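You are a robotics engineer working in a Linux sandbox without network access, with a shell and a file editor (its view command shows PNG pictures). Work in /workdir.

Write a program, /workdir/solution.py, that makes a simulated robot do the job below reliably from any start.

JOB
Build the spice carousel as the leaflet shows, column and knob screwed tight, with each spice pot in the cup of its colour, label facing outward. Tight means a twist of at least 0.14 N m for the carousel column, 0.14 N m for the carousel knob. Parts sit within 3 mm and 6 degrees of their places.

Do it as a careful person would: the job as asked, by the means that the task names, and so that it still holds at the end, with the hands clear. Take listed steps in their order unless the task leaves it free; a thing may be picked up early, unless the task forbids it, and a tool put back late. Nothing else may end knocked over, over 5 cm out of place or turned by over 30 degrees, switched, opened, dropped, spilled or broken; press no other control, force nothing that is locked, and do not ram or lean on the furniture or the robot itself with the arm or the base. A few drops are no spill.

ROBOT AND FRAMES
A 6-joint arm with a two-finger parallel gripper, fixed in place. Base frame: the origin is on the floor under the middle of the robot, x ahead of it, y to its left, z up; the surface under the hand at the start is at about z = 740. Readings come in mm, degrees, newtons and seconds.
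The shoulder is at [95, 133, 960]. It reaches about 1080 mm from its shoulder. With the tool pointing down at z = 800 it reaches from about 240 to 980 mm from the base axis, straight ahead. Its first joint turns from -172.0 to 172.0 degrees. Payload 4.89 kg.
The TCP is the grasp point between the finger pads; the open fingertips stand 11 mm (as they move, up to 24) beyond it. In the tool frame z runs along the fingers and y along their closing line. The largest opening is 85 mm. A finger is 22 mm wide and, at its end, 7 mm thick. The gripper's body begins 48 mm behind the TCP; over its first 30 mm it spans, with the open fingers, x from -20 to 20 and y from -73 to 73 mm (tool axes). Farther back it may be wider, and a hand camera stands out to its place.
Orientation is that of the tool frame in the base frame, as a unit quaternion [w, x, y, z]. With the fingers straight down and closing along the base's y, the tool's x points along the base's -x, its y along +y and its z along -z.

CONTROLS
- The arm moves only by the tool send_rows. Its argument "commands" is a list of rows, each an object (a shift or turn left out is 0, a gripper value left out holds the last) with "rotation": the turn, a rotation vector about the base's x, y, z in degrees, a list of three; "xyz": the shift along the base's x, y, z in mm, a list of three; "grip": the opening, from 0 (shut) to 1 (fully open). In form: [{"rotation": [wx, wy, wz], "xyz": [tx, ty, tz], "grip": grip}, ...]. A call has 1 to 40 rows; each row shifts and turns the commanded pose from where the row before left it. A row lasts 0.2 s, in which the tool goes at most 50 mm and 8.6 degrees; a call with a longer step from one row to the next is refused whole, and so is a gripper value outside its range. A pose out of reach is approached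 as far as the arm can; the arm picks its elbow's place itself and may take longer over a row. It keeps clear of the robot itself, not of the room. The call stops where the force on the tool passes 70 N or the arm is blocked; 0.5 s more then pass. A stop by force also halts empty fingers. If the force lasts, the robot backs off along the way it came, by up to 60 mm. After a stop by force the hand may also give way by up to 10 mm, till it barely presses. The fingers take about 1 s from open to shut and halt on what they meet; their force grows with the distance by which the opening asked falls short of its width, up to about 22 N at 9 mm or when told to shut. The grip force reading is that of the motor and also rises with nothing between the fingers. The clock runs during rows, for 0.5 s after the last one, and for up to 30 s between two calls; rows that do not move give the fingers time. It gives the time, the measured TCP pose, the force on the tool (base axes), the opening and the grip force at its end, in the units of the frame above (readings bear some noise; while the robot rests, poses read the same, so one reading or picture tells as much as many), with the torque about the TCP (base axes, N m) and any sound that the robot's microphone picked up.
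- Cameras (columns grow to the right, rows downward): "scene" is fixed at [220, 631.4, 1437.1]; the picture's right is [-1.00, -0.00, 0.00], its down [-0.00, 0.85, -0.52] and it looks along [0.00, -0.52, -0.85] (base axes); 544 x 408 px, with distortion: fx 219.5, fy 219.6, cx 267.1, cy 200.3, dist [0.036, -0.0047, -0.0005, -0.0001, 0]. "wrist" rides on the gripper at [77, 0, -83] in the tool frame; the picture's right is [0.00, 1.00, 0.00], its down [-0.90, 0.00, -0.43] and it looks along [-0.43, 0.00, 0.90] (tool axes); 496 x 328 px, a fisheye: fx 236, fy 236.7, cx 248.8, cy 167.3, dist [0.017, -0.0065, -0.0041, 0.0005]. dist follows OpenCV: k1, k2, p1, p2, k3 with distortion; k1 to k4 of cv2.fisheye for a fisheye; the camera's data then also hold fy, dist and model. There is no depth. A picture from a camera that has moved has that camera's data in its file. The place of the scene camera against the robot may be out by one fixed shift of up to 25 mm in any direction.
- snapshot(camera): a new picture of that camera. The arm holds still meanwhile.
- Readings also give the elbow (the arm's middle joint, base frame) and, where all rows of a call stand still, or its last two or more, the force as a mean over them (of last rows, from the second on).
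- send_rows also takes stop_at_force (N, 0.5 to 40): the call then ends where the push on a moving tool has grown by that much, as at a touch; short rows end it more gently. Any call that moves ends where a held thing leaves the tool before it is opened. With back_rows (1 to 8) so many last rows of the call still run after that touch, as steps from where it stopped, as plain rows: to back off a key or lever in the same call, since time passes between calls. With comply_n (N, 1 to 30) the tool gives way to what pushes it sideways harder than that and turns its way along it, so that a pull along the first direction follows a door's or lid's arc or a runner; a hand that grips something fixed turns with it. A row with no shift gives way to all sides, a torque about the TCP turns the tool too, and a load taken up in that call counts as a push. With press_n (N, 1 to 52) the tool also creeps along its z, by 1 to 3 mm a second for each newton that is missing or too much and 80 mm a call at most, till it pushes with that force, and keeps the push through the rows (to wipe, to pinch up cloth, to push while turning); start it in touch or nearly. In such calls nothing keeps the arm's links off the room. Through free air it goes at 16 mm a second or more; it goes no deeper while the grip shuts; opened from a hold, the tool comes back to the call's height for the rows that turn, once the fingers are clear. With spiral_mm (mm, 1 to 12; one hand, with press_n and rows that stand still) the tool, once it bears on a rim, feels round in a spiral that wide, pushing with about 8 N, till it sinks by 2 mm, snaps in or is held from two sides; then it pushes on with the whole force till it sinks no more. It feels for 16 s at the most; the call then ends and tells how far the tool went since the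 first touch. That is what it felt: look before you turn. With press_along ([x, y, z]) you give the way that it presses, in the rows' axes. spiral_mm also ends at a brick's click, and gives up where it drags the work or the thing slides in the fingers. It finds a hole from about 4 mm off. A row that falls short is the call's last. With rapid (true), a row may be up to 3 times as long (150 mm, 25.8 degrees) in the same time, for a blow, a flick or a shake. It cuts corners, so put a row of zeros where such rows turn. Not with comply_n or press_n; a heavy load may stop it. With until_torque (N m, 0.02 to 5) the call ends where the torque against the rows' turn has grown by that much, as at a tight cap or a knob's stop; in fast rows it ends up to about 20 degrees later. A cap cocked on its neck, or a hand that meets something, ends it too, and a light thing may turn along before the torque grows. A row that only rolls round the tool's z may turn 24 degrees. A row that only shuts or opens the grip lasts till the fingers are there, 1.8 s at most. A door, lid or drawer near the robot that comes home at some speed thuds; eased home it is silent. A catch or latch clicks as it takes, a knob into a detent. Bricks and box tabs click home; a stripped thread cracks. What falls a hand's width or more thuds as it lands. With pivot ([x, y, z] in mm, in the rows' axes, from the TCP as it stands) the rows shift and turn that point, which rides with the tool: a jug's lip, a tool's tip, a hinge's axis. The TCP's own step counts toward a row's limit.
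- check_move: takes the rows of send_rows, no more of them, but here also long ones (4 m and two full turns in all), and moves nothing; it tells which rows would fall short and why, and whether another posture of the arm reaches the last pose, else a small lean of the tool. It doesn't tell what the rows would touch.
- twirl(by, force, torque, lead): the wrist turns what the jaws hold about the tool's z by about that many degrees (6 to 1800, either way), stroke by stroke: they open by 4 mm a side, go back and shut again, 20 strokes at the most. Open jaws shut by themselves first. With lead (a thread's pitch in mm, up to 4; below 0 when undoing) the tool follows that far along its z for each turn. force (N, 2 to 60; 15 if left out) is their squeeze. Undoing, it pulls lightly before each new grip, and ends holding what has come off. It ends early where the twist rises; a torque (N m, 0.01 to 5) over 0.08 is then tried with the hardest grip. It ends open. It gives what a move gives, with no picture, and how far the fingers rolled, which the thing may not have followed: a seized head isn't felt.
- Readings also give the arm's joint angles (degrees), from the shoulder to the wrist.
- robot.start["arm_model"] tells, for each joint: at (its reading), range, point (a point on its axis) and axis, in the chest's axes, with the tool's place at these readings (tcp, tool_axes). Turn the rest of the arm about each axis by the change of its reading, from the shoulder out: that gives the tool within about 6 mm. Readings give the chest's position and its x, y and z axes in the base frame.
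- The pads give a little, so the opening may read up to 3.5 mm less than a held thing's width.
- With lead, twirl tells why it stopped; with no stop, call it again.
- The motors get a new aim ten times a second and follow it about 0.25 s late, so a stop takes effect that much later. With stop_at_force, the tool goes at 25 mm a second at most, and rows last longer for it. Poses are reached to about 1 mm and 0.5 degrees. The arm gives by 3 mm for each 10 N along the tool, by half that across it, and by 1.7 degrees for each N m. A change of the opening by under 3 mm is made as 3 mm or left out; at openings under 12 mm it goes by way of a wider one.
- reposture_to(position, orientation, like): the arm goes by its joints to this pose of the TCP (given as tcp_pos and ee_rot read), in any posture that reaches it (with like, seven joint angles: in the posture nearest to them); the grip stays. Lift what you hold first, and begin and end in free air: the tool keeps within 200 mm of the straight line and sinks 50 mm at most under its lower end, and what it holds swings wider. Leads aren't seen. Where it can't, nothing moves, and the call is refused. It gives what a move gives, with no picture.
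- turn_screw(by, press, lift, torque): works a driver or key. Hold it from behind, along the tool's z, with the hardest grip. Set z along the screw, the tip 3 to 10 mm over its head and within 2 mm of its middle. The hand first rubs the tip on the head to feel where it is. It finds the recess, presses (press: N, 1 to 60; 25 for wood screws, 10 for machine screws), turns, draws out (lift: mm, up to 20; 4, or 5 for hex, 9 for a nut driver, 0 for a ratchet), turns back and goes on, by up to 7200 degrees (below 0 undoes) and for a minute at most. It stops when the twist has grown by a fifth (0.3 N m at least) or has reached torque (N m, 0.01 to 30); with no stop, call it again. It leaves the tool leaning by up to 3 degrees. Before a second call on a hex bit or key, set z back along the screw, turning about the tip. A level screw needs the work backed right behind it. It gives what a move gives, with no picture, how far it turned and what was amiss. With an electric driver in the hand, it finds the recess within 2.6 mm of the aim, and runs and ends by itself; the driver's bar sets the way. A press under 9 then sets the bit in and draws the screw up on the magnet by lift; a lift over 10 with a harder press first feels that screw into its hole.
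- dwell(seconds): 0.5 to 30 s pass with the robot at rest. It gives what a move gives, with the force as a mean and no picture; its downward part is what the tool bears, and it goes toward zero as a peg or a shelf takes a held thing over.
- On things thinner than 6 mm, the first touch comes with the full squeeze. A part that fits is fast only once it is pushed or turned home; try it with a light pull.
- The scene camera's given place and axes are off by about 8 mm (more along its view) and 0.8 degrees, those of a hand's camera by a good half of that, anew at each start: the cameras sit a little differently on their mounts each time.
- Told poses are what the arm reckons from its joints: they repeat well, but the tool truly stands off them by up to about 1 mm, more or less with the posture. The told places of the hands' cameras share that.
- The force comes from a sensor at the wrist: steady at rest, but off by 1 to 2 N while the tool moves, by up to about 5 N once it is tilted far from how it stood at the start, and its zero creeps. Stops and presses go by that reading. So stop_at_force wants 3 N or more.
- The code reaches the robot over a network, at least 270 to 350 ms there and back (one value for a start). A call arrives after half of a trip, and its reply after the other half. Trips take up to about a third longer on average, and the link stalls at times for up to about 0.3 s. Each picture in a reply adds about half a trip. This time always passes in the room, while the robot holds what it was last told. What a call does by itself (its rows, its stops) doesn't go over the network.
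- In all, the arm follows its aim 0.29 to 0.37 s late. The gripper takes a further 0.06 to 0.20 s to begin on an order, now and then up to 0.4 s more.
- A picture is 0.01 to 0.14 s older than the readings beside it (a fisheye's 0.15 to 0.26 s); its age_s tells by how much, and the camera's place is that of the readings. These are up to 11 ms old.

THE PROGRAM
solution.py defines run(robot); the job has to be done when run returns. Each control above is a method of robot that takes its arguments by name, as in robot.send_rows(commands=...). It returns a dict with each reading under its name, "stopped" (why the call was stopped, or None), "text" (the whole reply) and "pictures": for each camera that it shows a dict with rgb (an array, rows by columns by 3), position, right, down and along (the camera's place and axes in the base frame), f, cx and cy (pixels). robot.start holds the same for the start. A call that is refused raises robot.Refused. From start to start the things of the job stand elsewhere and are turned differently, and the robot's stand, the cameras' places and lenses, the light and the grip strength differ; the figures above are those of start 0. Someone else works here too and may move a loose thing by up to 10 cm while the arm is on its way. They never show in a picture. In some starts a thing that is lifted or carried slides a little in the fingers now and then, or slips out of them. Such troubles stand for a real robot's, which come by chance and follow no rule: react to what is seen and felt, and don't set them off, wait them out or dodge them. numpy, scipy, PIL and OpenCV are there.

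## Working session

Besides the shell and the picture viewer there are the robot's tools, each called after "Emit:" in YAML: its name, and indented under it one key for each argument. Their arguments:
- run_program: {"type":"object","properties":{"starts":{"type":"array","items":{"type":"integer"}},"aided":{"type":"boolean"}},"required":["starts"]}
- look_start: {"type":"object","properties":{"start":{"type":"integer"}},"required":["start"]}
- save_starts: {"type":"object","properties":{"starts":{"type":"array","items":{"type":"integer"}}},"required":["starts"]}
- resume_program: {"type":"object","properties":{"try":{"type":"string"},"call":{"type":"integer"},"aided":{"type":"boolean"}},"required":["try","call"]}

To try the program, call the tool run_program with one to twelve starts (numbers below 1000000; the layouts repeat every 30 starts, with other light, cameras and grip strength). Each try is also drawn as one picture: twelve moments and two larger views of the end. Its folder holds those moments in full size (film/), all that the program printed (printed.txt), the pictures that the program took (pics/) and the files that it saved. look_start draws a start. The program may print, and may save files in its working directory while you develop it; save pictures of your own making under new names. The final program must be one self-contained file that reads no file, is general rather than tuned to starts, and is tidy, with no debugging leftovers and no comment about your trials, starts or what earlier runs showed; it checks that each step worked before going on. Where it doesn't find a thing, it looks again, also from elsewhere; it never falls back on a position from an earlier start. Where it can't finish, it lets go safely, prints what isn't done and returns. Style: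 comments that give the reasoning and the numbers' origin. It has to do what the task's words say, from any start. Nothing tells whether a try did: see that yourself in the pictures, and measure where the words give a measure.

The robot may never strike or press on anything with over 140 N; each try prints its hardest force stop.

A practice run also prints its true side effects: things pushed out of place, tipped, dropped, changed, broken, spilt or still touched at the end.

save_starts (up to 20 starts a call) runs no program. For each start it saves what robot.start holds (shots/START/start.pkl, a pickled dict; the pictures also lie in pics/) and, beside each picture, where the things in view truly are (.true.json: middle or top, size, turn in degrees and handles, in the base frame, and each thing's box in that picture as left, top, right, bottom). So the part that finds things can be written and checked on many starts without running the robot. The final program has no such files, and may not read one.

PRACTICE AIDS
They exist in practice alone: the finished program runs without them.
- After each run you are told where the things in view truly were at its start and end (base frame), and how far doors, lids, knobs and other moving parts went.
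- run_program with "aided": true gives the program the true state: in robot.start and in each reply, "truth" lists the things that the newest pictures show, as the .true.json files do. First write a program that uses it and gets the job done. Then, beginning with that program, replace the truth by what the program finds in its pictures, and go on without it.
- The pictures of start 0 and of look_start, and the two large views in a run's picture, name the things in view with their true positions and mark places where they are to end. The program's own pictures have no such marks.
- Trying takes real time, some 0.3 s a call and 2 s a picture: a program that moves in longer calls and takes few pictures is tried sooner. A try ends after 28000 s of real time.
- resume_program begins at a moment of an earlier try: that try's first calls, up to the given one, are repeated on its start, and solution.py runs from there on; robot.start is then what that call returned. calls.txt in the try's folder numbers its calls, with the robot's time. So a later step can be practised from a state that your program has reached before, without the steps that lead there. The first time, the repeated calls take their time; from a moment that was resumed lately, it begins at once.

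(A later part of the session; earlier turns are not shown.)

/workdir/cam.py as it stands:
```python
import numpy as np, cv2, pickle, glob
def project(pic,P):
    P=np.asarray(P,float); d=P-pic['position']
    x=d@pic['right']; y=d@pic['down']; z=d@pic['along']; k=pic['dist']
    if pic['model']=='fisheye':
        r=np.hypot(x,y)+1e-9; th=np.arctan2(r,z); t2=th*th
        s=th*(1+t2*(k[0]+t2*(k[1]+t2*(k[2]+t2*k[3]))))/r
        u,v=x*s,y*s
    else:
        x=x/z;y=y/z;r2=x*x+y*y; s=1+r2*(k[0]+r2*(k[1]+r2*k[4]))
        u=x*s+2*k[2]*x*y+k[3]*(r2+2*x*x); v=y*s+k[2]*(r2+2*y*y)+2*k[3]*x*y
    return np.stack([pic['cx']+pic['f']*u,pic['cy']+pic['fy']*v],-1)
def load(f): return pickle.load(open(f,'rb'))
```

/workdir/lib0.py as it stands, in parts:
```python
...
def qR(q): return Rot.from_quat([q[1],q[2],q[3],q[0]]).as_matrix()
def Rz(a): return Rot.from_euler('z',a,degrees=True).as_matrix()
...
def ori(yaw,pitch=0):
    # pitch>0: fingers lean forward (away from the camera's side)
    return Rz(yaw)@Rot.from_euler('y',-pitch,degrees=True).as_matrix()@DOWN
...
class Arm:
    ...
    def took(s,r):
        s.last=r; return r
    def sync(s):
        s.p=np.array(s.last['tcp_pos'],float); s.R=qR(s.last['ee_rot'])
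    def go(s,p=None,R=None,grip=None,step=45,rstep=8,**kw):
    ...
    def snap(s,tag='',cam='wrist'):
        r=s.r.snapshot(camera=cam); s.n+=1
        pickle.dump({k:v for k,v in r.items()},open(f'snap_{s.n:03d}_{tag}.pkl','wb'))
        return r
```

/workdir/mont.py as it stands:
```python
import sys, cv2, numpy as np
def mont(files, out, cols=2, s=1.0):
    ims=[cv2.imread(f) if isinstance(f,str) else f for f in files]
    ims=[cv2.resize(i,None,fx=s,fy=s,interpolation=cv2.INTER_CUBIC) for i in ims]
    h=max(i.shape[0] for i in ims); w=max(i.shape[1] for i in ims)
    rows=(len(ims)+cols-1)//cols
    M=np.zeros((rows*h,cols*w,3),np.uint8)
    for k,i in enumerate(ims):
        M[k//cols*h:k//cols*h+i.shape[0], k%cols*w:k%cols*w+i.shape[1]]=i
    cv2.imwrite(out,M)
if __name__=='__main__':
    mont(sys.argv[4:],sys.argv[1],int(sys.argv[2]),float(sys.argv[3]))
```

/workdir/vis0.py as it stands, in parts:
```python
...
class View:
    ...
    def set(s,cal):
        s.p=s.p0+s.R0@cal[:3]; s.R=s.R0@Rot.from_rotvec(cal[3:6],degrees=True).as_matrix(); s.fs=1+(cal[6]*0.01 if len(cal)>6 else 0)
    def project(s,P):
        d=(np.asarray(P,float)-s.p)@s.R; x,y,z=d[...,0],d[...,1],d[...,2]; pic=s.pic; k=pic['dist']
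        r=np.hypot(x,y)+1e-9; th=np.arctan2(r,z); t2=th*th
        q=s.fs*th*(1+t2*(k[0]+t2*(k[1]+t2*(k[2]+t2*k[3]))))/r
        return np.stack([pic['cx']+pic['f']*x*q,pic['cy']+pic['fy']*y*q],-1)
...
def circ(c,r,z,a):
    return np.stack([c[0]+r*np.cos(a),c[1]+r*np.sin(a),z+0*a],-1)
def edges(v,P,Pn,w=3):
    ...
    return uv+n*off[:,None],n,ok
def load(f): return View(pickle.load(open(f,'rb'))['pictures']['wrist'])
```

View /workdir/v/a.png

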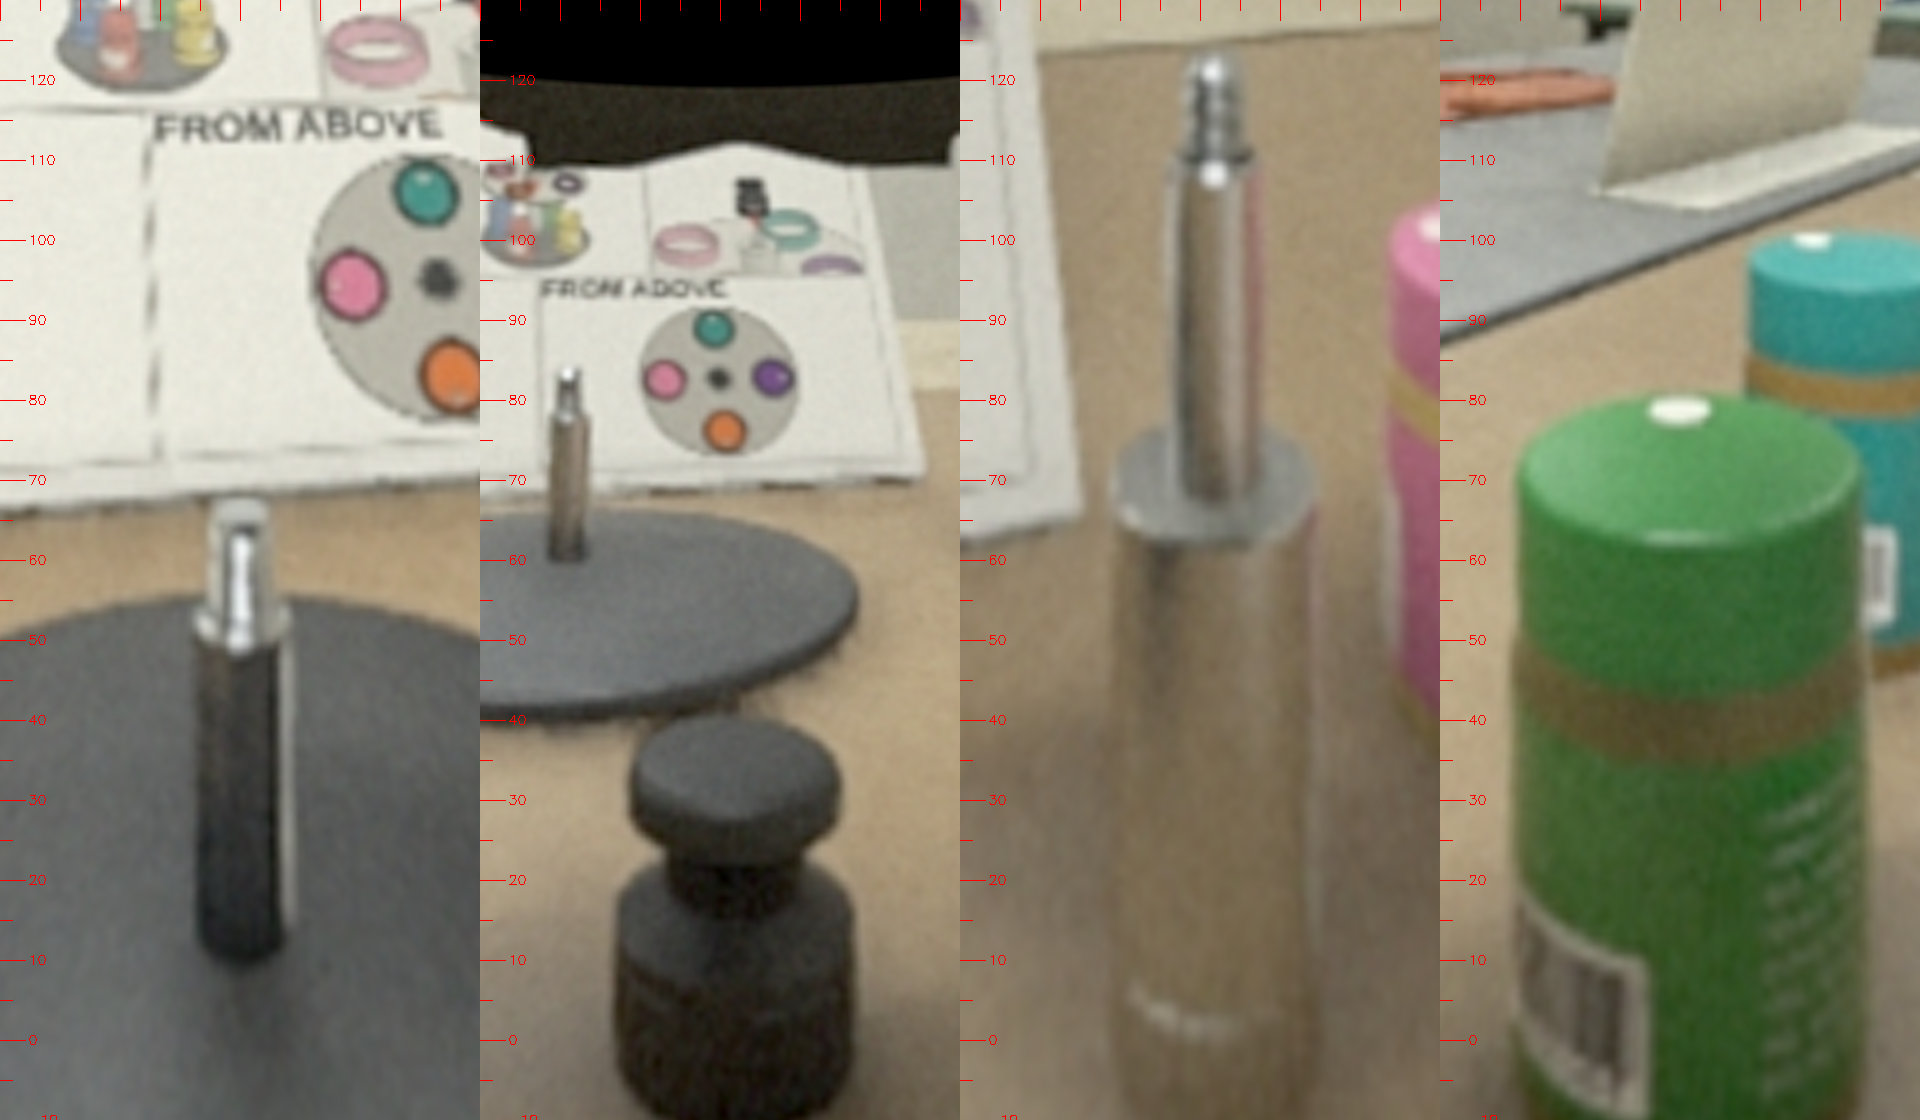

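View /workdir/v/b.png

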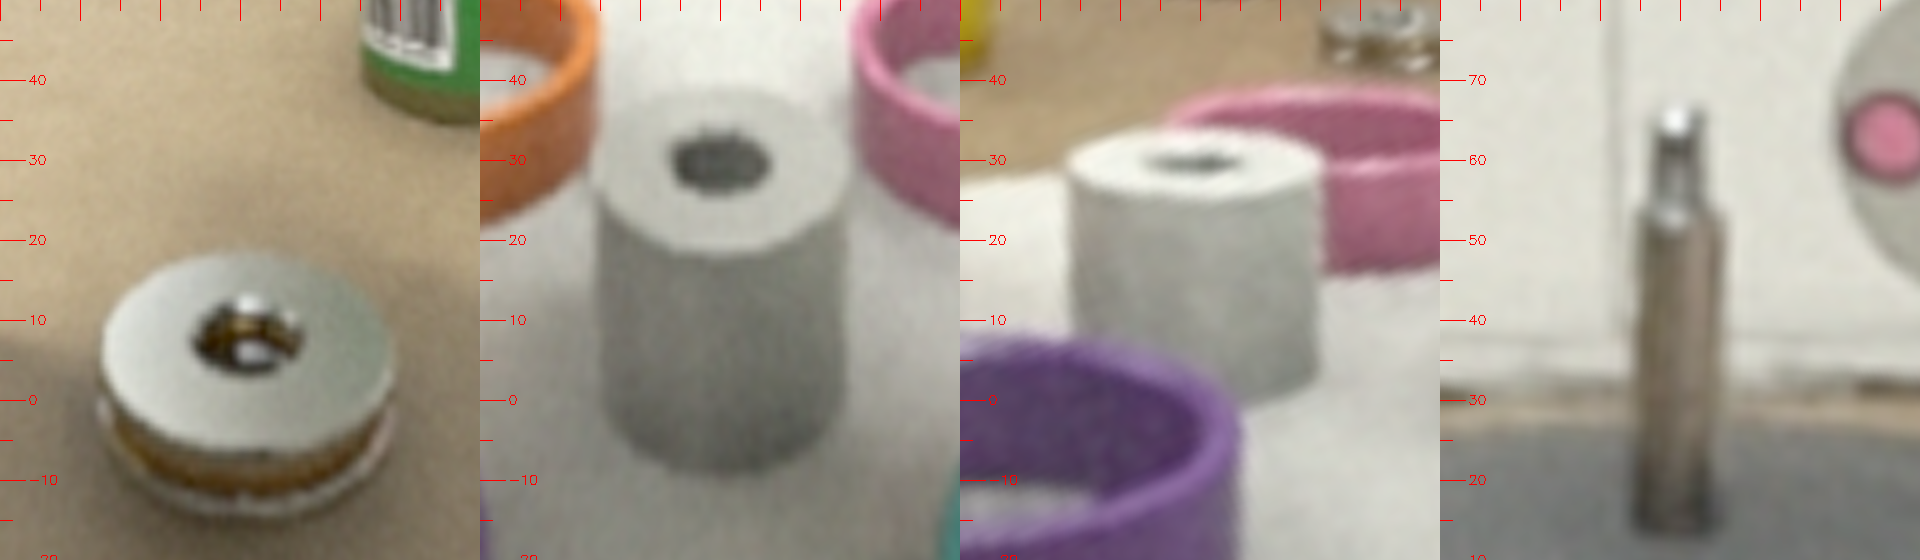

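```bash
cd /workdir; cat >> lib0.py <<'E'
def brief(tag,r):
    known=('time','tcp_pos','ee_rot','ft_force','ft_torque','width','grasp_force','joint angles','elbow','chest','joints allow')
    extra=[l for l in r['text'].split('\n') if not l.startswith(known)]
    print(tag,r['time'],r['tcp_pos'],'F',r['ft_force'],'T',r['ft_torque'],'w',r['width'],r['grasp_force'],'j7',r['joint angles'][6],r['stopped'],extra)
def yaw_of(R): return math.degrees(math.atan2(-R[1,0],-R[0,0]))
E
cat lib0.py > solution.py; cat >> solution.py <<'E'
def run(robot):
    a=Arm(robot)
    def fine(p,R=None,grip=None):
        a.go(p,R,grip)
        for i in range(3):
            r=a.go(); e=np.array(p)-r['tcp_pos']; print('   err',e.round(2))
            if np.abs(e).max()<0.2: break
            a.took(robot.send_rows(commands=[{'xyz':list(e)},{}]))
    def rows(tag,rs,**kw):
        r=a.took(robot.send_rows(commands=rs,**kw)); a.sync(); brief(tag,r); return r
    B=np.array([529.4,401.0]); be=np.array([131.9,520.0]); bw=np.array([303.9,448.7]); col=np.array([662.3,325.3])
    R=ori(70)
    a.go([140,440,900],R,46/85)
    fine([140,440,780])
    r=rows('touch',[{'xyz':[0,0,-1]}]*30,stop_at_force=4)
    brief('dwell',robot.dwell(seconds=0.5))
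    a.go([140,440,800]); a.go([*be,800],grip=50/85); fine([*be,790]); a.snap('be_pre'); fine([*be,766])
    rows('close',[{'grip':0}]); 
    a.go([*be,900]); brief('up',a.last); a.snap('be_held')
    R=ori(40); a.go([*B,900],R); fine([*B,838]); a.snap('be_over')
    r=rows('down',[{'xyz':[0,0,-2]}]*33,stop_at_force=4)
    brief('dwell',robot.dwell(seconds=0.5)); a.snap('be_down')
    if r['tcp_pos'][2]>790:
        rows('spiral',[{}]*5,press_n=8,spiral_mm=3)
        r=rows('down',[{'xyz':[0,0,-2]}]*33,stop_at_force=4)
    rows('open',[{'grip':50/85}]); a.go([*B,870]); a.snap('be_done')
    a.go([*bw,880],ori(-69+45+90)); r=a.snap('bw'); 
    t=[t for t in r['truth'] if t['name'].startswith('black')][0]; print(t); bw=np.array(t['centre'][:2])+[0.9,-1.3]
    a.go([*bw,880]); fine([*bw,772])
    rows('close',[{'grip':0}]); a.go([*bw,880]); brief('up',a.last); a.snap('bw_held')
    a.go([*B,880]); fine([*B,843]); a.snap('bw_over')
    r=rows('down',[{'xyz':[0,0,-2]}]*33,stop_at_force=4)
    brief('dwell',robot.dwell(seconds=0.5)); a.snap('bw_down')
    if r['tcp_pos'][2]>800:
        rows('spiral',[{}]*5,press_n=8,spiral_mm=3)
        r=rows('down',[{'xyz':[0,0,-2]}]*33,stop_at_force=4)
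    rows('open',[{'grip':45/85}]); a.go([*B,900]); a.snap('bw_done')
    a.go([*col,920],ori(20)); r=a.snap('col'); 
    t=[t for t in r['truth'] if t['name'].endswith('column')][0]; print(t); col=np.array(t['centre'][:2])+[0.4,-1.7]
    a.go([*col,920]); fine([*col,821])
    rows('close',[{'grip':0}]); a.go([*col,920]); brief('up',a.last); a.snap('col_held')
    a.go([*B,920]); fine([*B,895]); a.snap('col_over')
    r=rows('down',[{'xyz':[0,0,-1]}]*25,stop_at_force=4)
    brief('dwell',robot.dwell(seconds=0.5)); r=a.snap('col_down'); print(r['truth'])
E
```

```text
(no output)
```

Emit:
run_program:
  starts: [1]
  aided: true

```text
start 1: the program ran to its end; ended at 142 s after 97 calls; force stops 0; side effects: spinner column is still touched; picture: runs/006_start1/film.png
truly, at the start (base frame, mm): carousel base middle [529.0, 403.0, 773.0], turned -46.0 degrees; thrust bearing middle [131.0, 521.0, 744.0], turned 170.0 degrees; black carousel wheel middle [303.0, 450.0, 755.0], turned -69.0 degrees; chilli pot middle [425.0, 581.0, 777.0], turned -20.0 degrees; curry pot middle [803.0, 154.0, 777.0], turned 45.0 degrees; pepper pot middle [187.0, 609.0, 777.0], turned 175.0 degrees; salt pot middle [774.0, -47.0, 777.0], turned -33.0 degrees; thrust bearing middle [791.0, 44.0, 744.0], turned -97.0 degrees; white carousel wheel middle [592.0, 132.0, 755.0], turned 149.0 degrees; five spice pot middle [894.0, 61.0, 777.0], turned 139.0 degrees; garlic pot middle [360.0, 714.0, 777.0], turned 74.0 degrees; cumin pot middle [237.0, 697.0, 777.0], turned -161.0 degrees; ginger pot middle [735.0, 310.0, 777.0], turned -178.0 degrees; carousel column middle [662.0, 327.0, 801.0], turned -35.0 degrees; carousel knob middle [428.0, 270.0,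 758.0], turned 102.0 degrees; leaflet middle [632.0, 604.0, 873.0], turned -40.0 degrees
truly, at the end (base frame, mm): black carousel wheel middle [528.0, 402.0, 778.0], turned -69.0 degrees; chilli pot middle [425.0, 581.0, 777.0], turned -20.0 degrees; curry pot middle [803.0, 154.0, 777.0], turned 45.0 degrees; pepper pot middle [187.0, 609.0, 777.0], turned 175.0 degrees; salt pot middle [774.0, -47.0, 777.0], turned -33.0 degrees; thrust bearing middle [791.0, 44.0, 744.0], turned -97.0 degrees; white carousel wheel middle [592.0, 132.0, 755.0], turned 149.0 degrees; five spice pot middle [894.0, 61.0, 777.0], turned 139.0 degrees; garlic pot middle [360.0, 714.0, 777.0], turned 74.0 degrees; cumin pot middle [237.0, 697.0, 777.0], turned -161.0 degrees; ginger pot middle [735.0, 310.0, 777.0], turned -178.0 degrees; carousel column middle [529.0, 402.0, 861.0], turned -35.0 degrees; carousel knob middle [428.0, 270.0, 758.0], turned 102.0 degrees; leaflet middle [632.0, 604.0, 873.0], turned -40.0 degrees
ked; the commanded pose now lies on the row's line, as far along as the tool got"]
dwell 141.3 [528.8, 402.7, 880.5] F [0.6, 7.2, -2.2] T [-0.12, 0.0, 0.05] w 25.5 41.7 j7 8.0 None ['mean force: [0.09, 6.7, -2.07]']
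[{'name': 'carousel base', 'centre': [529.0, 403.0, 773.0], 'size': [160.0, 160.0, 66.0], 'yaw': -46.0, 'tilt': 0, 'foot_top_z': [740.0, 806.0]}, {'name': 'thrust bearing', 'centre': [529.0, 403.0, 759.0], 'size': [36.0, 34.0, 9.0], 'yaw': 147.0, 'tilt': 0, 'foot_top_z': [754.0, 763.0]}, {'name': 'black carousel wheel', 'centre': [528.0, 402.0, 778.0], 'size': [194.0, 194.0, 30.0], 'yaw': -69.0, 'tilt': 0, 'foot_top_z': [763.0, 793.0]}, {'name': 'chilli pot', 'centre': [425.0, 581.0, 777.0], 'size': [44.0, 44.0, 74.0], 'yaw': -20.0, 'tilt': 0, 'foot_top_z': [740.0, 814.0]}, {'name': 'curry pot', 'centre': [803.0, 154.0, 777.0], 'size': [44.0, 44.0, 74.0], 'yaw': 45.0, 'tilt': 0, 'foot_top_z': [740.0, 814.0]}, {'name': 'pepper pot', 'centre': [187.0, 609.0, 777.0], 'size': [44.0, 44.0, 74.0], 'yaw': 175.0, 'tilt': 0, 'foot_top_z': [740.0, 814.0]}, {'name': 'salt pot', 'centre': [774.0, -47.0, 777.0], 'size': [44.0, 44.0, 74.0], 'yaw': -33.0, 'tilt': 0, 'foot_top_z': [740.0, 814.0]}, {'name': 'thrust bearing', 'centre': [791.0, 44.0, 744.0], 'size': [36.0, 34.0, 9.0], 'yaw': -97.0, 'tilt': 0, 'foot_top_z': [740.0, 749.0]}, {'name': 'white carousel wheel', 'centre': [592.0, 132.0, 755.0], 'size': [194.0, 194.0, 30.0], 'yaw': 149.0, 'tilt': 0, 'foot_top_z': [740.0, 770.0]}, {'name': 'five spice pot', 'centre': [894.0, 61.0, 777.0], 'size': [44.0, 44.0, 74.0], 'yaw': 139.0, 'tilt': 0, 'foot_top_z': [740.0, 814.0]}, {'name': 'garlic pot', 'centre': [360.0, 714.0, 777.0], 'size': [44.0, 44.0, 74.0], 'yaw': 74.0, 'tilt': 0, 'foot_top_z': [740.0, 814.0]}, {'name': 'cumin pot', 'centre': [237.0, 697.0, 777.0], 'size': [44.0, 44.0, 74.0], 'yaw': -161.0, 'tilt': 0, 'foot_top_z': [740.0, 814.0]}, {'name': 'ginger pot', 'centre': [735.0, 310.0, 777.0], 'size': [44.0, 44.0, 74.0], 'yaw':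 -178.0, 'tilt': 0, 'foot_top_z': [740.0, 814.0]}, {'name': 'carousel column', 'centre': [529.0, 402.0, 861.0], 'size': [26.0, 26.0, 123.0], 'yaw': -35.0, 'tilt': 0, 'foot_top_z': [799.0, 922.0]}, {'name': 'carousel knob', 'centre': [428.0, 270.0, 758.0], 'size': [30.0, 30.0, 36.0], 'yaw': 102.0, 'tilt': 0, 'foot_top_z': [740.0, 776.0]}, {'name': 'leaflet', 'centre': [632.0, 604.0, 873.0], 'size': [420.0, 193.0, 265.0], 'yaw': -40.0, 'tilt': 0, 'foot_top_z': [740.0, 1005.0]}]
```

```bash
cd /workdir; cut -c1-330 runs/006_start1/printed.txt | grep -v "^\[{"; cat > t.py <<'E'
import sys
from cam import *
from mont import mont
fs=sorted(glob.glob(sys.argv[1]+'/snap*'))
ims=[load(f)['pictures']['wrist']['rgb'][...,::-1].copy() for f in fs]
for f,i in zip(fs,ims): cv2.putText(i,f.split('snap_')[1][:-4],(5,320),0,0.6,(0,255,255))
mont(ims,'v/a.png',4)
E
cp t.py snaps.py; python3 t.py runs/006_start1
```

```text
   err [-0.2  0.2  0. ]
touch 10.5 [140.2, 440.4, 761.5] F [0.1, -0.4, 0.4] T [0.06, 0.02, 0.01] w 46.5 0.0 j7 -7.8 stopped in row 21: the force on the tool changed by as much as was asked; the commanded pose now lies on the row's line, as far along as the tool got ["stopped in row 21: the force on the tool changed by as much as was asked; the commande
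dwell 11.8 [140.3, 440.4, 761.5] F [0.2, -0.3, 0.4] T [0.06, 0.02, 0.01] w 46.5 0.1 j7 -7.8 None ['mean force: [0.1, -0.21, 0.26]']
   err [-0.2  0.7  0. ]
   err [-0.3 -0.5 -0.2]
   err [0.8 0.  0.9]
   err [ 0.1  0.3 -1. ]
   err [-0.4 -0.4  0.1]
   err [-0.4 -0.4  0.1]
close 33.2 [132.0, 519.7, 766.0] F [0.8, 0.2, 0.4] T [-0.06, 0.1, 0.01] w 35.1 42.1 j7 -2.7 None ['mean force: [0.63, 0.38, 0.42]']
up 34.7 [131.7, 519.5, 899.9] F [0.1, 0.2, -0.5] T [-0.03, 0.04, 0.01] w 35.1 41.7 j7 -2.7 None []
   err [-0.6  0.   0.2]
   err [ 0.5 -0.4  0.2]
   err [0.2 0.9 0.1]
down 50.5 [529.4, 401.3, 818.2] F [-0.4, 0.2, -0.2] T [-0.01, -0.06, 0.03] w 34.5 41.4 j7 -12.1 stopped in row 12: the force on the tool changed by as much as was asked; the commanded pose now lies on the row's line, as far along as the tool got ["stopped in row 12: the force on the tool changed by as much as was asked; the comm
dwell 51.7 [529.4, 401.4, 818.4] F [-0.2, -0.2, -0.5] T [0.04, -0.03, 0.02] w 34.5 41.7 j7 -12.1 None ['mean force: [-0.04, 0.03, -0.31]']
spiral 57.5 [528.3, 402.3, 779.2] F [1.1, 0.7, 1.5] T [-0.05, 0.11, 0.02] w 34.5 41.7 j7 -11.8 stopped in row 5: it sank and bears again, or is held from two sides; the commanded pose is now the measured one ['mean force: [-0.62, 0.84, 2.52]', 'the tool went since the first touch: [-1.1, -0.1, -32.0]', 'stopped in row 5: it sank
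down 58.9 [528.3, 402.3, 779.2] F [0.4, 0.7, 1.3] T [-0.06, 0.07, 0.02] w 34.5 42.0 j7 -11.8 stopped in row 3: the force on the tool changed by as much as was asked; the commanded pose now lies on the row's line, as far along as the tool got ["stopped in row 3: the force on the tool changed by as much as was asked; the commanded
open 60.4 [528.3, 402.2, 779.2] F [0.2, 0.1, 0.7] T [0.0, 0.05, 0.03] w 50.1 0.1 j7 -11.8 None ['mean force: [0.43, 0.53, 0.63]']
{'name': 'black carousel wheel', 'centre': [303.0, 450.0, 755.0], 'size': [194.0, 194.0, 30.0], 'yaw': -69.0, 'tilt': 0, 'foot_top_z': [740.0, 770.0]}
   err [-0.1  0.6 -0.4]
   err [ 0.3 -0.8 -0.4]
   err [-0.1  0.5  0.6]
close 76.5 [304.3, 449.0, 772.4] F [0.2, 0.0, 0.0] T [0.07, 0.1, 0.05] w 31.5 42.1 j7 -19.7 None ['mean force: [0.21, 0.26, 0.02]']
up 78.0 [303.8, 448.2, 880.0] F [0.3, 0.2, -1.8] T [-0.03, 0.05, 0.02] w 31.5 41.8 j7 -19.7 None []
   err [ 0.1 -0.5  0.2]
   err [-0.2  0.9 -0.3]
   err [-0.1 -0.6  0.4]
down 94.4 [528.9, 401.8, 824.4] F [0.0, -0.3, -0.9] T [0.03, 0.02, 0.01] w 31.5 41.8 j7 -37.8 stopped in row 12: the force on the tool changed by as much as was asked; the commanded pose now lies on the row's line, as far along as the tool got ["stopped in row 12: the force on the tool changed by as much as was asked; the comman
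dwell 95.7 [529.0, 401.9, 824.2] F [0.9, -0.3, -0.8] T [0.04, 0.14, 0.01] w 31.5 42.2 j7 -37.9 None ['mean force: [0.53, -0.27, -1.08]']
spiral 104.3 [528.9, 402.6, 795.1] F [0.6, 0.1, -0.2] T [-0.04, 0.14, 0.04] w 31.5 41.8 j7 -38.1 stopped in row 5: it sank and bears again, or is held from two sides; the commanded pose is now the measured one ['mean force: [-1.12, 1.87, 3.26]', 'the tool went since the first touch: [0.2, 1.1, 0.0]', 'stopped in row 5: it sank a
down 105.8 [528.9, 402.6, 795.1] F [0.4, -0.2, -0.1] T [0.03, 0.07, 0.02] w 31.5 42.0 j7 -38.1 stopped in row 2: the force on the tool changed by as much as was asked; the commanded pose now lies on the row's line, as far along as the tool got ["stopped in row 2: the force on the tool changed by as much as was asked; the command
open 107.2 [528.9, 402.5, 795.1] F [0.3, -0.2, 0.1] T [0.05, 0.03, 0.02] w 44.7 0.2 j7 -38.1 None ['mean force: [0.34, -0.13, -0.01]']
{'name': 'carousel column', 'centre': [662.0, 327.0, 801.0], 'size': [26.0, 26.0, 123.0], 'yaw': -35.0, 'tilt': 0, 'foot_top_z': [740.0, 863.0]}
   err [ 0.4 -0.6  0.5]
   err [ 0.1 -0.6 -0.5]
   err [-0.2  1.   0.6]
close 123.4 [662.3, 325.9, 821.4] F [0.7, 0.3, 0.2] T [-0.04, 0.09, 0.0] w 25.5 41.9 j7 -2.9 None ['mean force: [0.33, 0.15, 0.16]']
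up 124.9 [662.2, 325.5, 920.6] F [0.8, 0.1, -1.5] T [-0.02, 0.12, 0.0] w 25.5 41.7 j7 -2.9 None []
   err [-0.3  0.9 -0.2]
   err [ 0.1 -0.5  0.1]
   err [ 0.1 -0.5  0.1]
down 140.0 [528.8, 402.8, 880.5] F [0.5, 6.6, -2.8] T [-0.2, -0.01, 0.03] w 25.5 41.8 j7 8.0 stopped in row 16: the force on the tool changed by as much as was asked; the commanded pose now lies on the row's line, as far along as the tool got ["stopped in row 16: the force on the tool changed by as much as was asked; the command
dwell 141.3 [528.8, 402.7, 880.5] F [0.6, 7.2, -2.2] T [-0.12, 0.0, 0.05] w 25.5 41.7 j7 8.0 None ['mean force: [0.09, 6.7, -2.07]']
```

View /workdir/v/a.png

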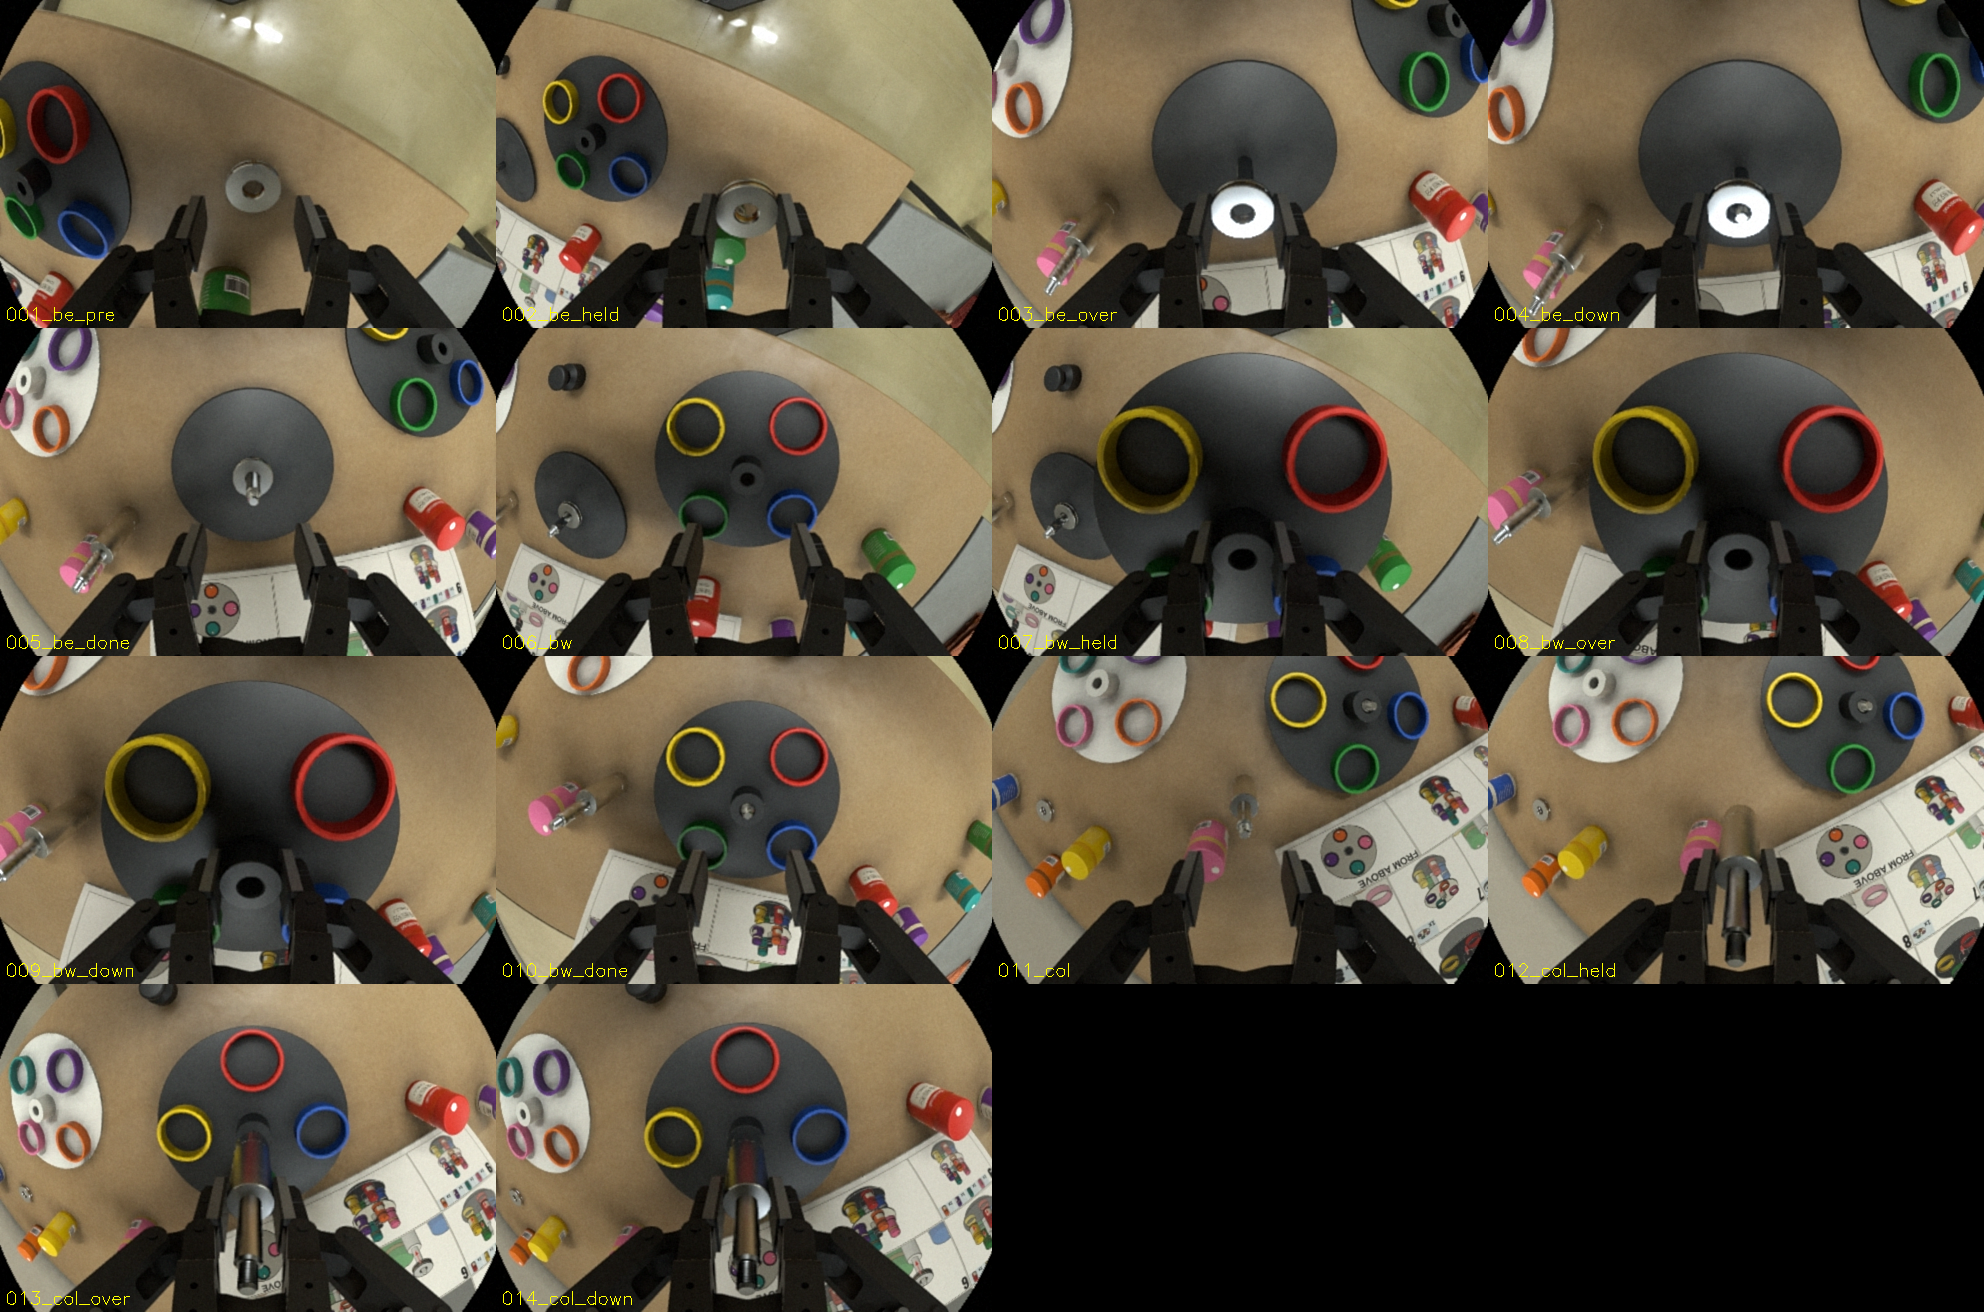

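```bash
cd /workdir; cat > t.py <<'E'
from vis0 import *
x=np.load('cal5.npy'); cal=x[:6]
A=np.linspace(0,2*np.pi,120,endpoint=False)
def fit(v,c,r,z0,z1,free_r=True):
    def pts(x,a):
        P=circ(x,x[2],z0,a); near=((v.p0[:2]-P[:,:2])*np.stack([np.cos(a),np.sin(a)],1)).sum(1)>0
        P[~near,2]=z1; return P
    x=np.array([*c,r],float)
    for w in (5,3,2):
        m,n,ok=edges(v,pts(x,A),pts(x,A)+np.stack([-np.sin(A),np.cos(A),0*A],1)*.1,w)
        o=least_squares(lambda x:((v.project(pts(x,A[ok]))-m[ok])*n[ok]).sum(1),x,loss='cauchy',f_scale=w/6); x=o.x
    return x.round(2),ok.sum(),np.median(abs(o.fun)).round(2)
for f in sorted(glob.glob('runs/006_start1/snap*'))+sorted(glob.glob('runs/005_start1/snap*base*')):
    d=pickle.load(open(f,'rb')); v=load(f); v.set(cal); print(f[-20:],d.get('tcp_pos'),v.p0,end=' ')
    if 'be_over' in f or 'be_do' in f or 'base' in f: print('base',fit(v,(529,402),80,740,748),end=' ')
    if 'be_done' in f: print('be',fit(v,(529,402),18,763,763),end=' ')
    if 'bw_done' in f or 'col_over' in f or 'col_down' in f: print('wheel',fit(v,(529,402),97,763,767.5),end=' ')
    if 'be_pre' in f: print('be',fit(v,(131,521),18,749,749),end=' ')
    if 'be_held' in f: print('be',fit(v,(131,521),18,883,883),end=' ')
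    if 'be_over' in f: print('be',fit(v,(529,402),18,821,821),end=' ')
    if 'be_down' in f: print('be',fit(v,(529,402),18,801.4,801.4),end=' ')
    print()
print(d.keys())
E
python3 t.py
```

```text
/snap_001_be_pre.pkl None [106.9 446.6 873.6] be (array([131.28, 518.55,  17.75]), np.int64(115), np.float64(0.25)) 
snap_002_be_held.pkl None [106.4 445.9 983.6] be (array([131.64, 518.5 ,  18.73]), np.int64(91), np.float64(0.46)) 
snap_003_be_over.pkl None [471.4 349.8 922.1] base (array([529.08, 401.  ,  79.51]), np.int64(94), np.float64(0.09)) be (array([531.61, 400.02,  17.92]), np.int64(120), np.float64(0.18)) 
snap_004_be_down.pkl None [471.3 350.2 902. ] base (array([529.52, 400.97,  79.5 ]), np.int64(95), np.float64(0.13)) be (array([531.05, 400.04,  17.84]), np.int64(120), np.float64(0.2)) 
snap_005_be_done.pkl None [471.  349.8 953.4] base (array([529.15, 400.98,  79.46]), np.int64(110), np.float64(0.12)) be (array([528.89, 400.29,  18.01]), np.int64(119), np.float64(0.27)) 
art1/snap_006_bw.pkl None [273.2 376.5 963.6] 
snap_007_bw_held.pkl None [272.9 375.9 963.6] 
snap_008_bw_over.pkl None [498.5 329.3 925.9] 
snap_009_bw_down.pkl None [498.2 329.8 907.6] 
snap_010_bw_done.pkl None [499.8 329.9 984.4] wheel (array([529.6 , 401.25,  96.33]), np.int64(104), np.float64(0.16)) 
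rt1/snap_011_col.pkl None [ 590.4  298.  1002.7] 
nap_012_col_held.pkl None [ 590.6  298.  1003.7] 
nap_013_col_over.pkl None [458.1 372.3 978.8] wheel (array([529.31, 401.43,  96.19]), np.int64(91), np.float64(0.11)) 
nap_014_col_down.pkl None [457.2 374.5 963.6] wheel (array([528.12, 400.63,  96.12]), np.int64(94), np.float64(0.12)) 
t1/snap_001_base.pkl None [464.4 345.6 955.5] base (array([529.51, 400.89,  79.53]), np.int64(104), np.float64(0.08)) 
t1/snap_002_base.pkl None [463.9 457.2 955.5] base (array([529.36, 401.  ,  79.52]), np.int64(120), np.float64(0.09)) 
t1/snap_003_base.pkl None [574.1 327.8 955.4] base (array([529.34, 401.03,  79.48]), np.int64(120), np.float64(0.09)) 
t1/snap_004_base.pkl None [424.9 309.9 877. ] base (array([530.31, 401.6 ,  79.3 ]), np.int64(117), np.float64(0.24)) 
dict_keys(['stopped', 'text', 'taken', 'truth', 'pictures'])
```

```bash
cd /workdir; cat > t.py <<'E'
from vis0 import *
from lib0 import qR
np.set_printoptions(suppress=True,precision=3,linewidth=200)
for s in range(12):
    d=pickle.load(open(f'shots/{s}/start.pkl','rb')); v=View(d['pictures']['wrist'])
    R=qR(d['ee_rot']); R2=np.array(d['arm_model']['tool_axes']).T
    print(s,R2.T@(v.p0-d['tcp_pos']),Rot.from_matrix(R2.T@v.R0@Rot.from_euler('z',-90,degrees=True).as_matrix()).as_rotvec(degrees=True),v.pic['cx'],v.pic['cy'],v.pic['f'],v.pic['fy'],v.pic['dist'])
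E
python3 t.py; cat runs/006_start1/pics/0{16,18}*json; ls runs/006_start1/pics/
```

```text
0 [ 77.626  -1.637 -83.372] [ -0.036 -25.511  -0.116] 248.8 167.3 236.0 236.7 [ 0.017 -0.006 -0.004  0.001]
1 [ 76.033  -1.492 -83.47 ] [  0.048 -25.466   0.01 ] 248.8 167.3 236.0 236.7 [ 0.017 -0.006 -0.004  0.001]
2 [ 77.684  -0.881 -83.515] [  0.024 -25.418   0.024] 248.8 167.3 236.0 236.7 [ 0.017 -0.006 -0.004  0.001]
3 [ 78.417  -0.137 -83.484] [  0.019 -25.49    0.006] 248.8 167.3 236.0 236.7 [ 0.017 -0.006 -0.004  0.001]
4 [ 75.935  -1.566 -83.471] [  0.066 -25.361  -0.023] 248.8 167.3 236.0 236.7 [ 0.017 -0.006 -0.004  0.001]
5 [ 77.925   0.523 -83.37 ] [  0.001 -25.555   0.082] 248.8 167.3 236.0 236.7 [ 0.017 -0.006 -0.004  0.001]
6 [ 78.65    0.45  -83.453] [ -0.041 -25.426  -0.079] 248.8 167.3 236.0 236.7 [ 0.017 -0.006 -0.004  0.001]
7 [ 78.55   -0.019 -83.547] [ -0.019 -25.465  -0.05 ] 248.8 167.3 236.0 236.7 [ 0.017 -0.006 -0.004  0.001]
8 [ 75.725   0.778 -83.568] [  0.048 -25.409  -0.053] 248.8 167.3 236.0 236.7 [ 0.017 -0.006 -0.004  0.001]
9 [ 76.435  -1.713 -83.36 ] [ -0.01  -25.376  -0.016] 248.8 167.3 236.0 236.7 [ 0.017 -0.006 -0.004  0.001]
10 [ 76.151   1.156 -83.456] [ -0.004 -25.482   0.001] 248.8 167.3 236.0 236.7 [ 0.017 -0.006 -0.004  0.001]
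11 [ 75.56   -0.492 -83.458] [  0.071 -25.462   0.034] 248.8 167.3 236.0 236.7 [ 0.017 -0.006 -0.004  0.001]
000_scene.json
000_scene.png
000_wrist.json
000_wrist.png
019_wrist.json
019_wrist.png
031_wrist.json
031_wrist.png
042_wrist.json
042_wrist.png
046_wrist.json
046_wrist.png
052_wrist.json
052_wrist.png
055_wrist.json
055_wrist.png
068_wrist.json
068_wrist.png
079_wrist.json
079_wrist.png
083_wrist.json
083_wrist.png
089_wrist.json
089_wrist.png
092_wrist.json
092_wrist.png
105_wrist.json
105_wrist.png
115_wrist.json
115_wrist.png
119_wrist.json
119_wrist.pngcat: 'runs/006_start1/pics/016*json': No such file or directory
cat: 'runs/006_start1/pics/018*json': No such file or directory
```

```bash
cd /workdir; cat >> t.py <<'E'
d=pickle.load(open(f'shots/1/start.pkl','rb')); v=View(d['pictures']['wrist']); R2=np.array(d['arm_model']['tool_axes']).T
t=R2.T@(v.p0-d['tcp_pos']); Rc=R2.T@v.R0
cal=np.load('cal5.npy')[:6]
for f in sorted(glob.glob('runs/006_start1/snap*')):
    v=load(f); Rt=v.R0@Rc.T; p=v.p0-Rt@t
    g=v.img.mean(2)[270:320]; 
    e=[np.mean(np.abs(np.minimum(g,60)[:,np.arange(60,440)]-np.minimum(g,60)[:,k-np.arange(60,440)])) for k in range(490,510)]
    print(f[-16:],p,Rot.from_matrix(Rt@np.diag([-1,1,-1])).as_euler('xyz',degrees=True),(490+np.argmin(e))/2)
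v.set(cal); print(v.project(p+Rt@[0,0,0]),v.project(p+Rt@[0,0,20]),v.project(p+Rt@[0,0,-48]))
E
python3 t.py | tail -15
```

```text
p_001_be_pre.pkl [131.242 518.473 789.981] [ 0.148  0.116 70.   ] 250.5
_002_be_held.pkl [130.676 517.786 899.973] [ 0.178  0.123 70.017] 250.5
_003_be_over.pkl [528.646 400.031 838.732] [ 0.13  -0.074 40.001] 250.5
_004_be_down.pkl [528.562 400.451 818.655] [ 0.117 -0.091 40.018] 250.5
_005_be_done.pkl [528.772 399.983 870.367] [-0.076 -0.329 39.945] 250.5
/snap_006_bw.pkl [302.939 446.801 880.391] [ 0.091 -0.194 65.851] 251.0
_007_bw_held.pkl [302.641 446.195 880.386] [ 0.115 -0.19  65.821] 251.0
_008_bw_over.pkl [528.241 399.589 842.681] [ 0.114 -0.186 65.821] 251.0
_009_bw_down.pkl [527.925 400.097 824.382] [ 0.131 -0.186 65.815] 251.0
_010_bw_done.pkl [528.453 399.564 900.278] [ 0.164  0.497 66.326] 251.0
snap_011_col.pkl [661.53  325.288 919.355] [-0.171 -0.097 20.055] 250.5
012_col_held.pkl [661.666 325.331 920.314] [-0.17  -0.066 20.099] 250.5
013_col_over.pkl [529.019 399.825 895.353] [ 0.032 -0.017 20.053] 250.5
014_col_down.pkl [528.153 402.14  880.22 ] [ 0.008 -0.067 20.152] 250.5
[254.364 231.749] [253.669 208.183] [256.77  320.922]
```

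```bash
cd /workdir; cat lib0.py > solution.py; cat >> solution.py <<'E'
def run(robot):
    np.set_printoptions(suppress=True,precision=2)
    a=Arm(robot); rng=np.random.default_rng(0)
    P=a.p.copy(); R=a.R.copy()
    def rows(tag,ds,ws=None,still=1):
        nonlocal P,R
        rs=[{'xyz':list(map(float,d))} for d in ds]
        if ws is not None:
            for r,w in zip(rs,ws): r['rotation']=list(map(float,w)); R=Rot.from_rotvec(w,degrees=True).as_matrix()@R
        r=robot.send_rows(commands=rs+[{}]*still); P=P+np.sum(ds,0)
        print(tag,'err',r['tcp_pos']-P,Rot.from_matrix(qR(r['ee_rot'])@R.T).as_rotvec(degrees=True),r['time'])
        return r
    for L in (40,10,4,2,1,0.5):
        for i in range(4):
            d=rng.normal(size=3); d*=L/np.linalg.norm(d)
            rows(f'L{L}',[d]*2)
    for i in range(5):
        d=rng.normal(size=3); d*=30/np.linalg.norm(d)
        rows('turn',[d]*3,[[0,0,8*(-1)**i]]*3,0)
        rows('  still',[[0,0,0]])
        rows('  down4',[[0,0,-4]])
        rows('  down4',[[0,0,-4]])
    for i in range(6):
        r=rows('far',[[0,40,0]]*3,[[0,0,8]]*3) if i<3 else rows('far',[[30,-40,-10]]*3,[[0,0,-24]]*3)
        p=robot.snapshot(camera='wrist')['pictures']['wrist']
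        Rc=np.array([p['right'],p['down'],p['along']]).T; Rt=Rc@(Rot.from_euler('y',-25.46,degrees=True).as_matrix()@Rz(90)).T
        print('  b',p['position']-r['tcp_pos']-Rt@[77,0,-83.4],Rot.from_matrix(Rt@qR(r['ee_rot']).T).as_rotvec(degrees=True))
E
```

```text
(no output)
```

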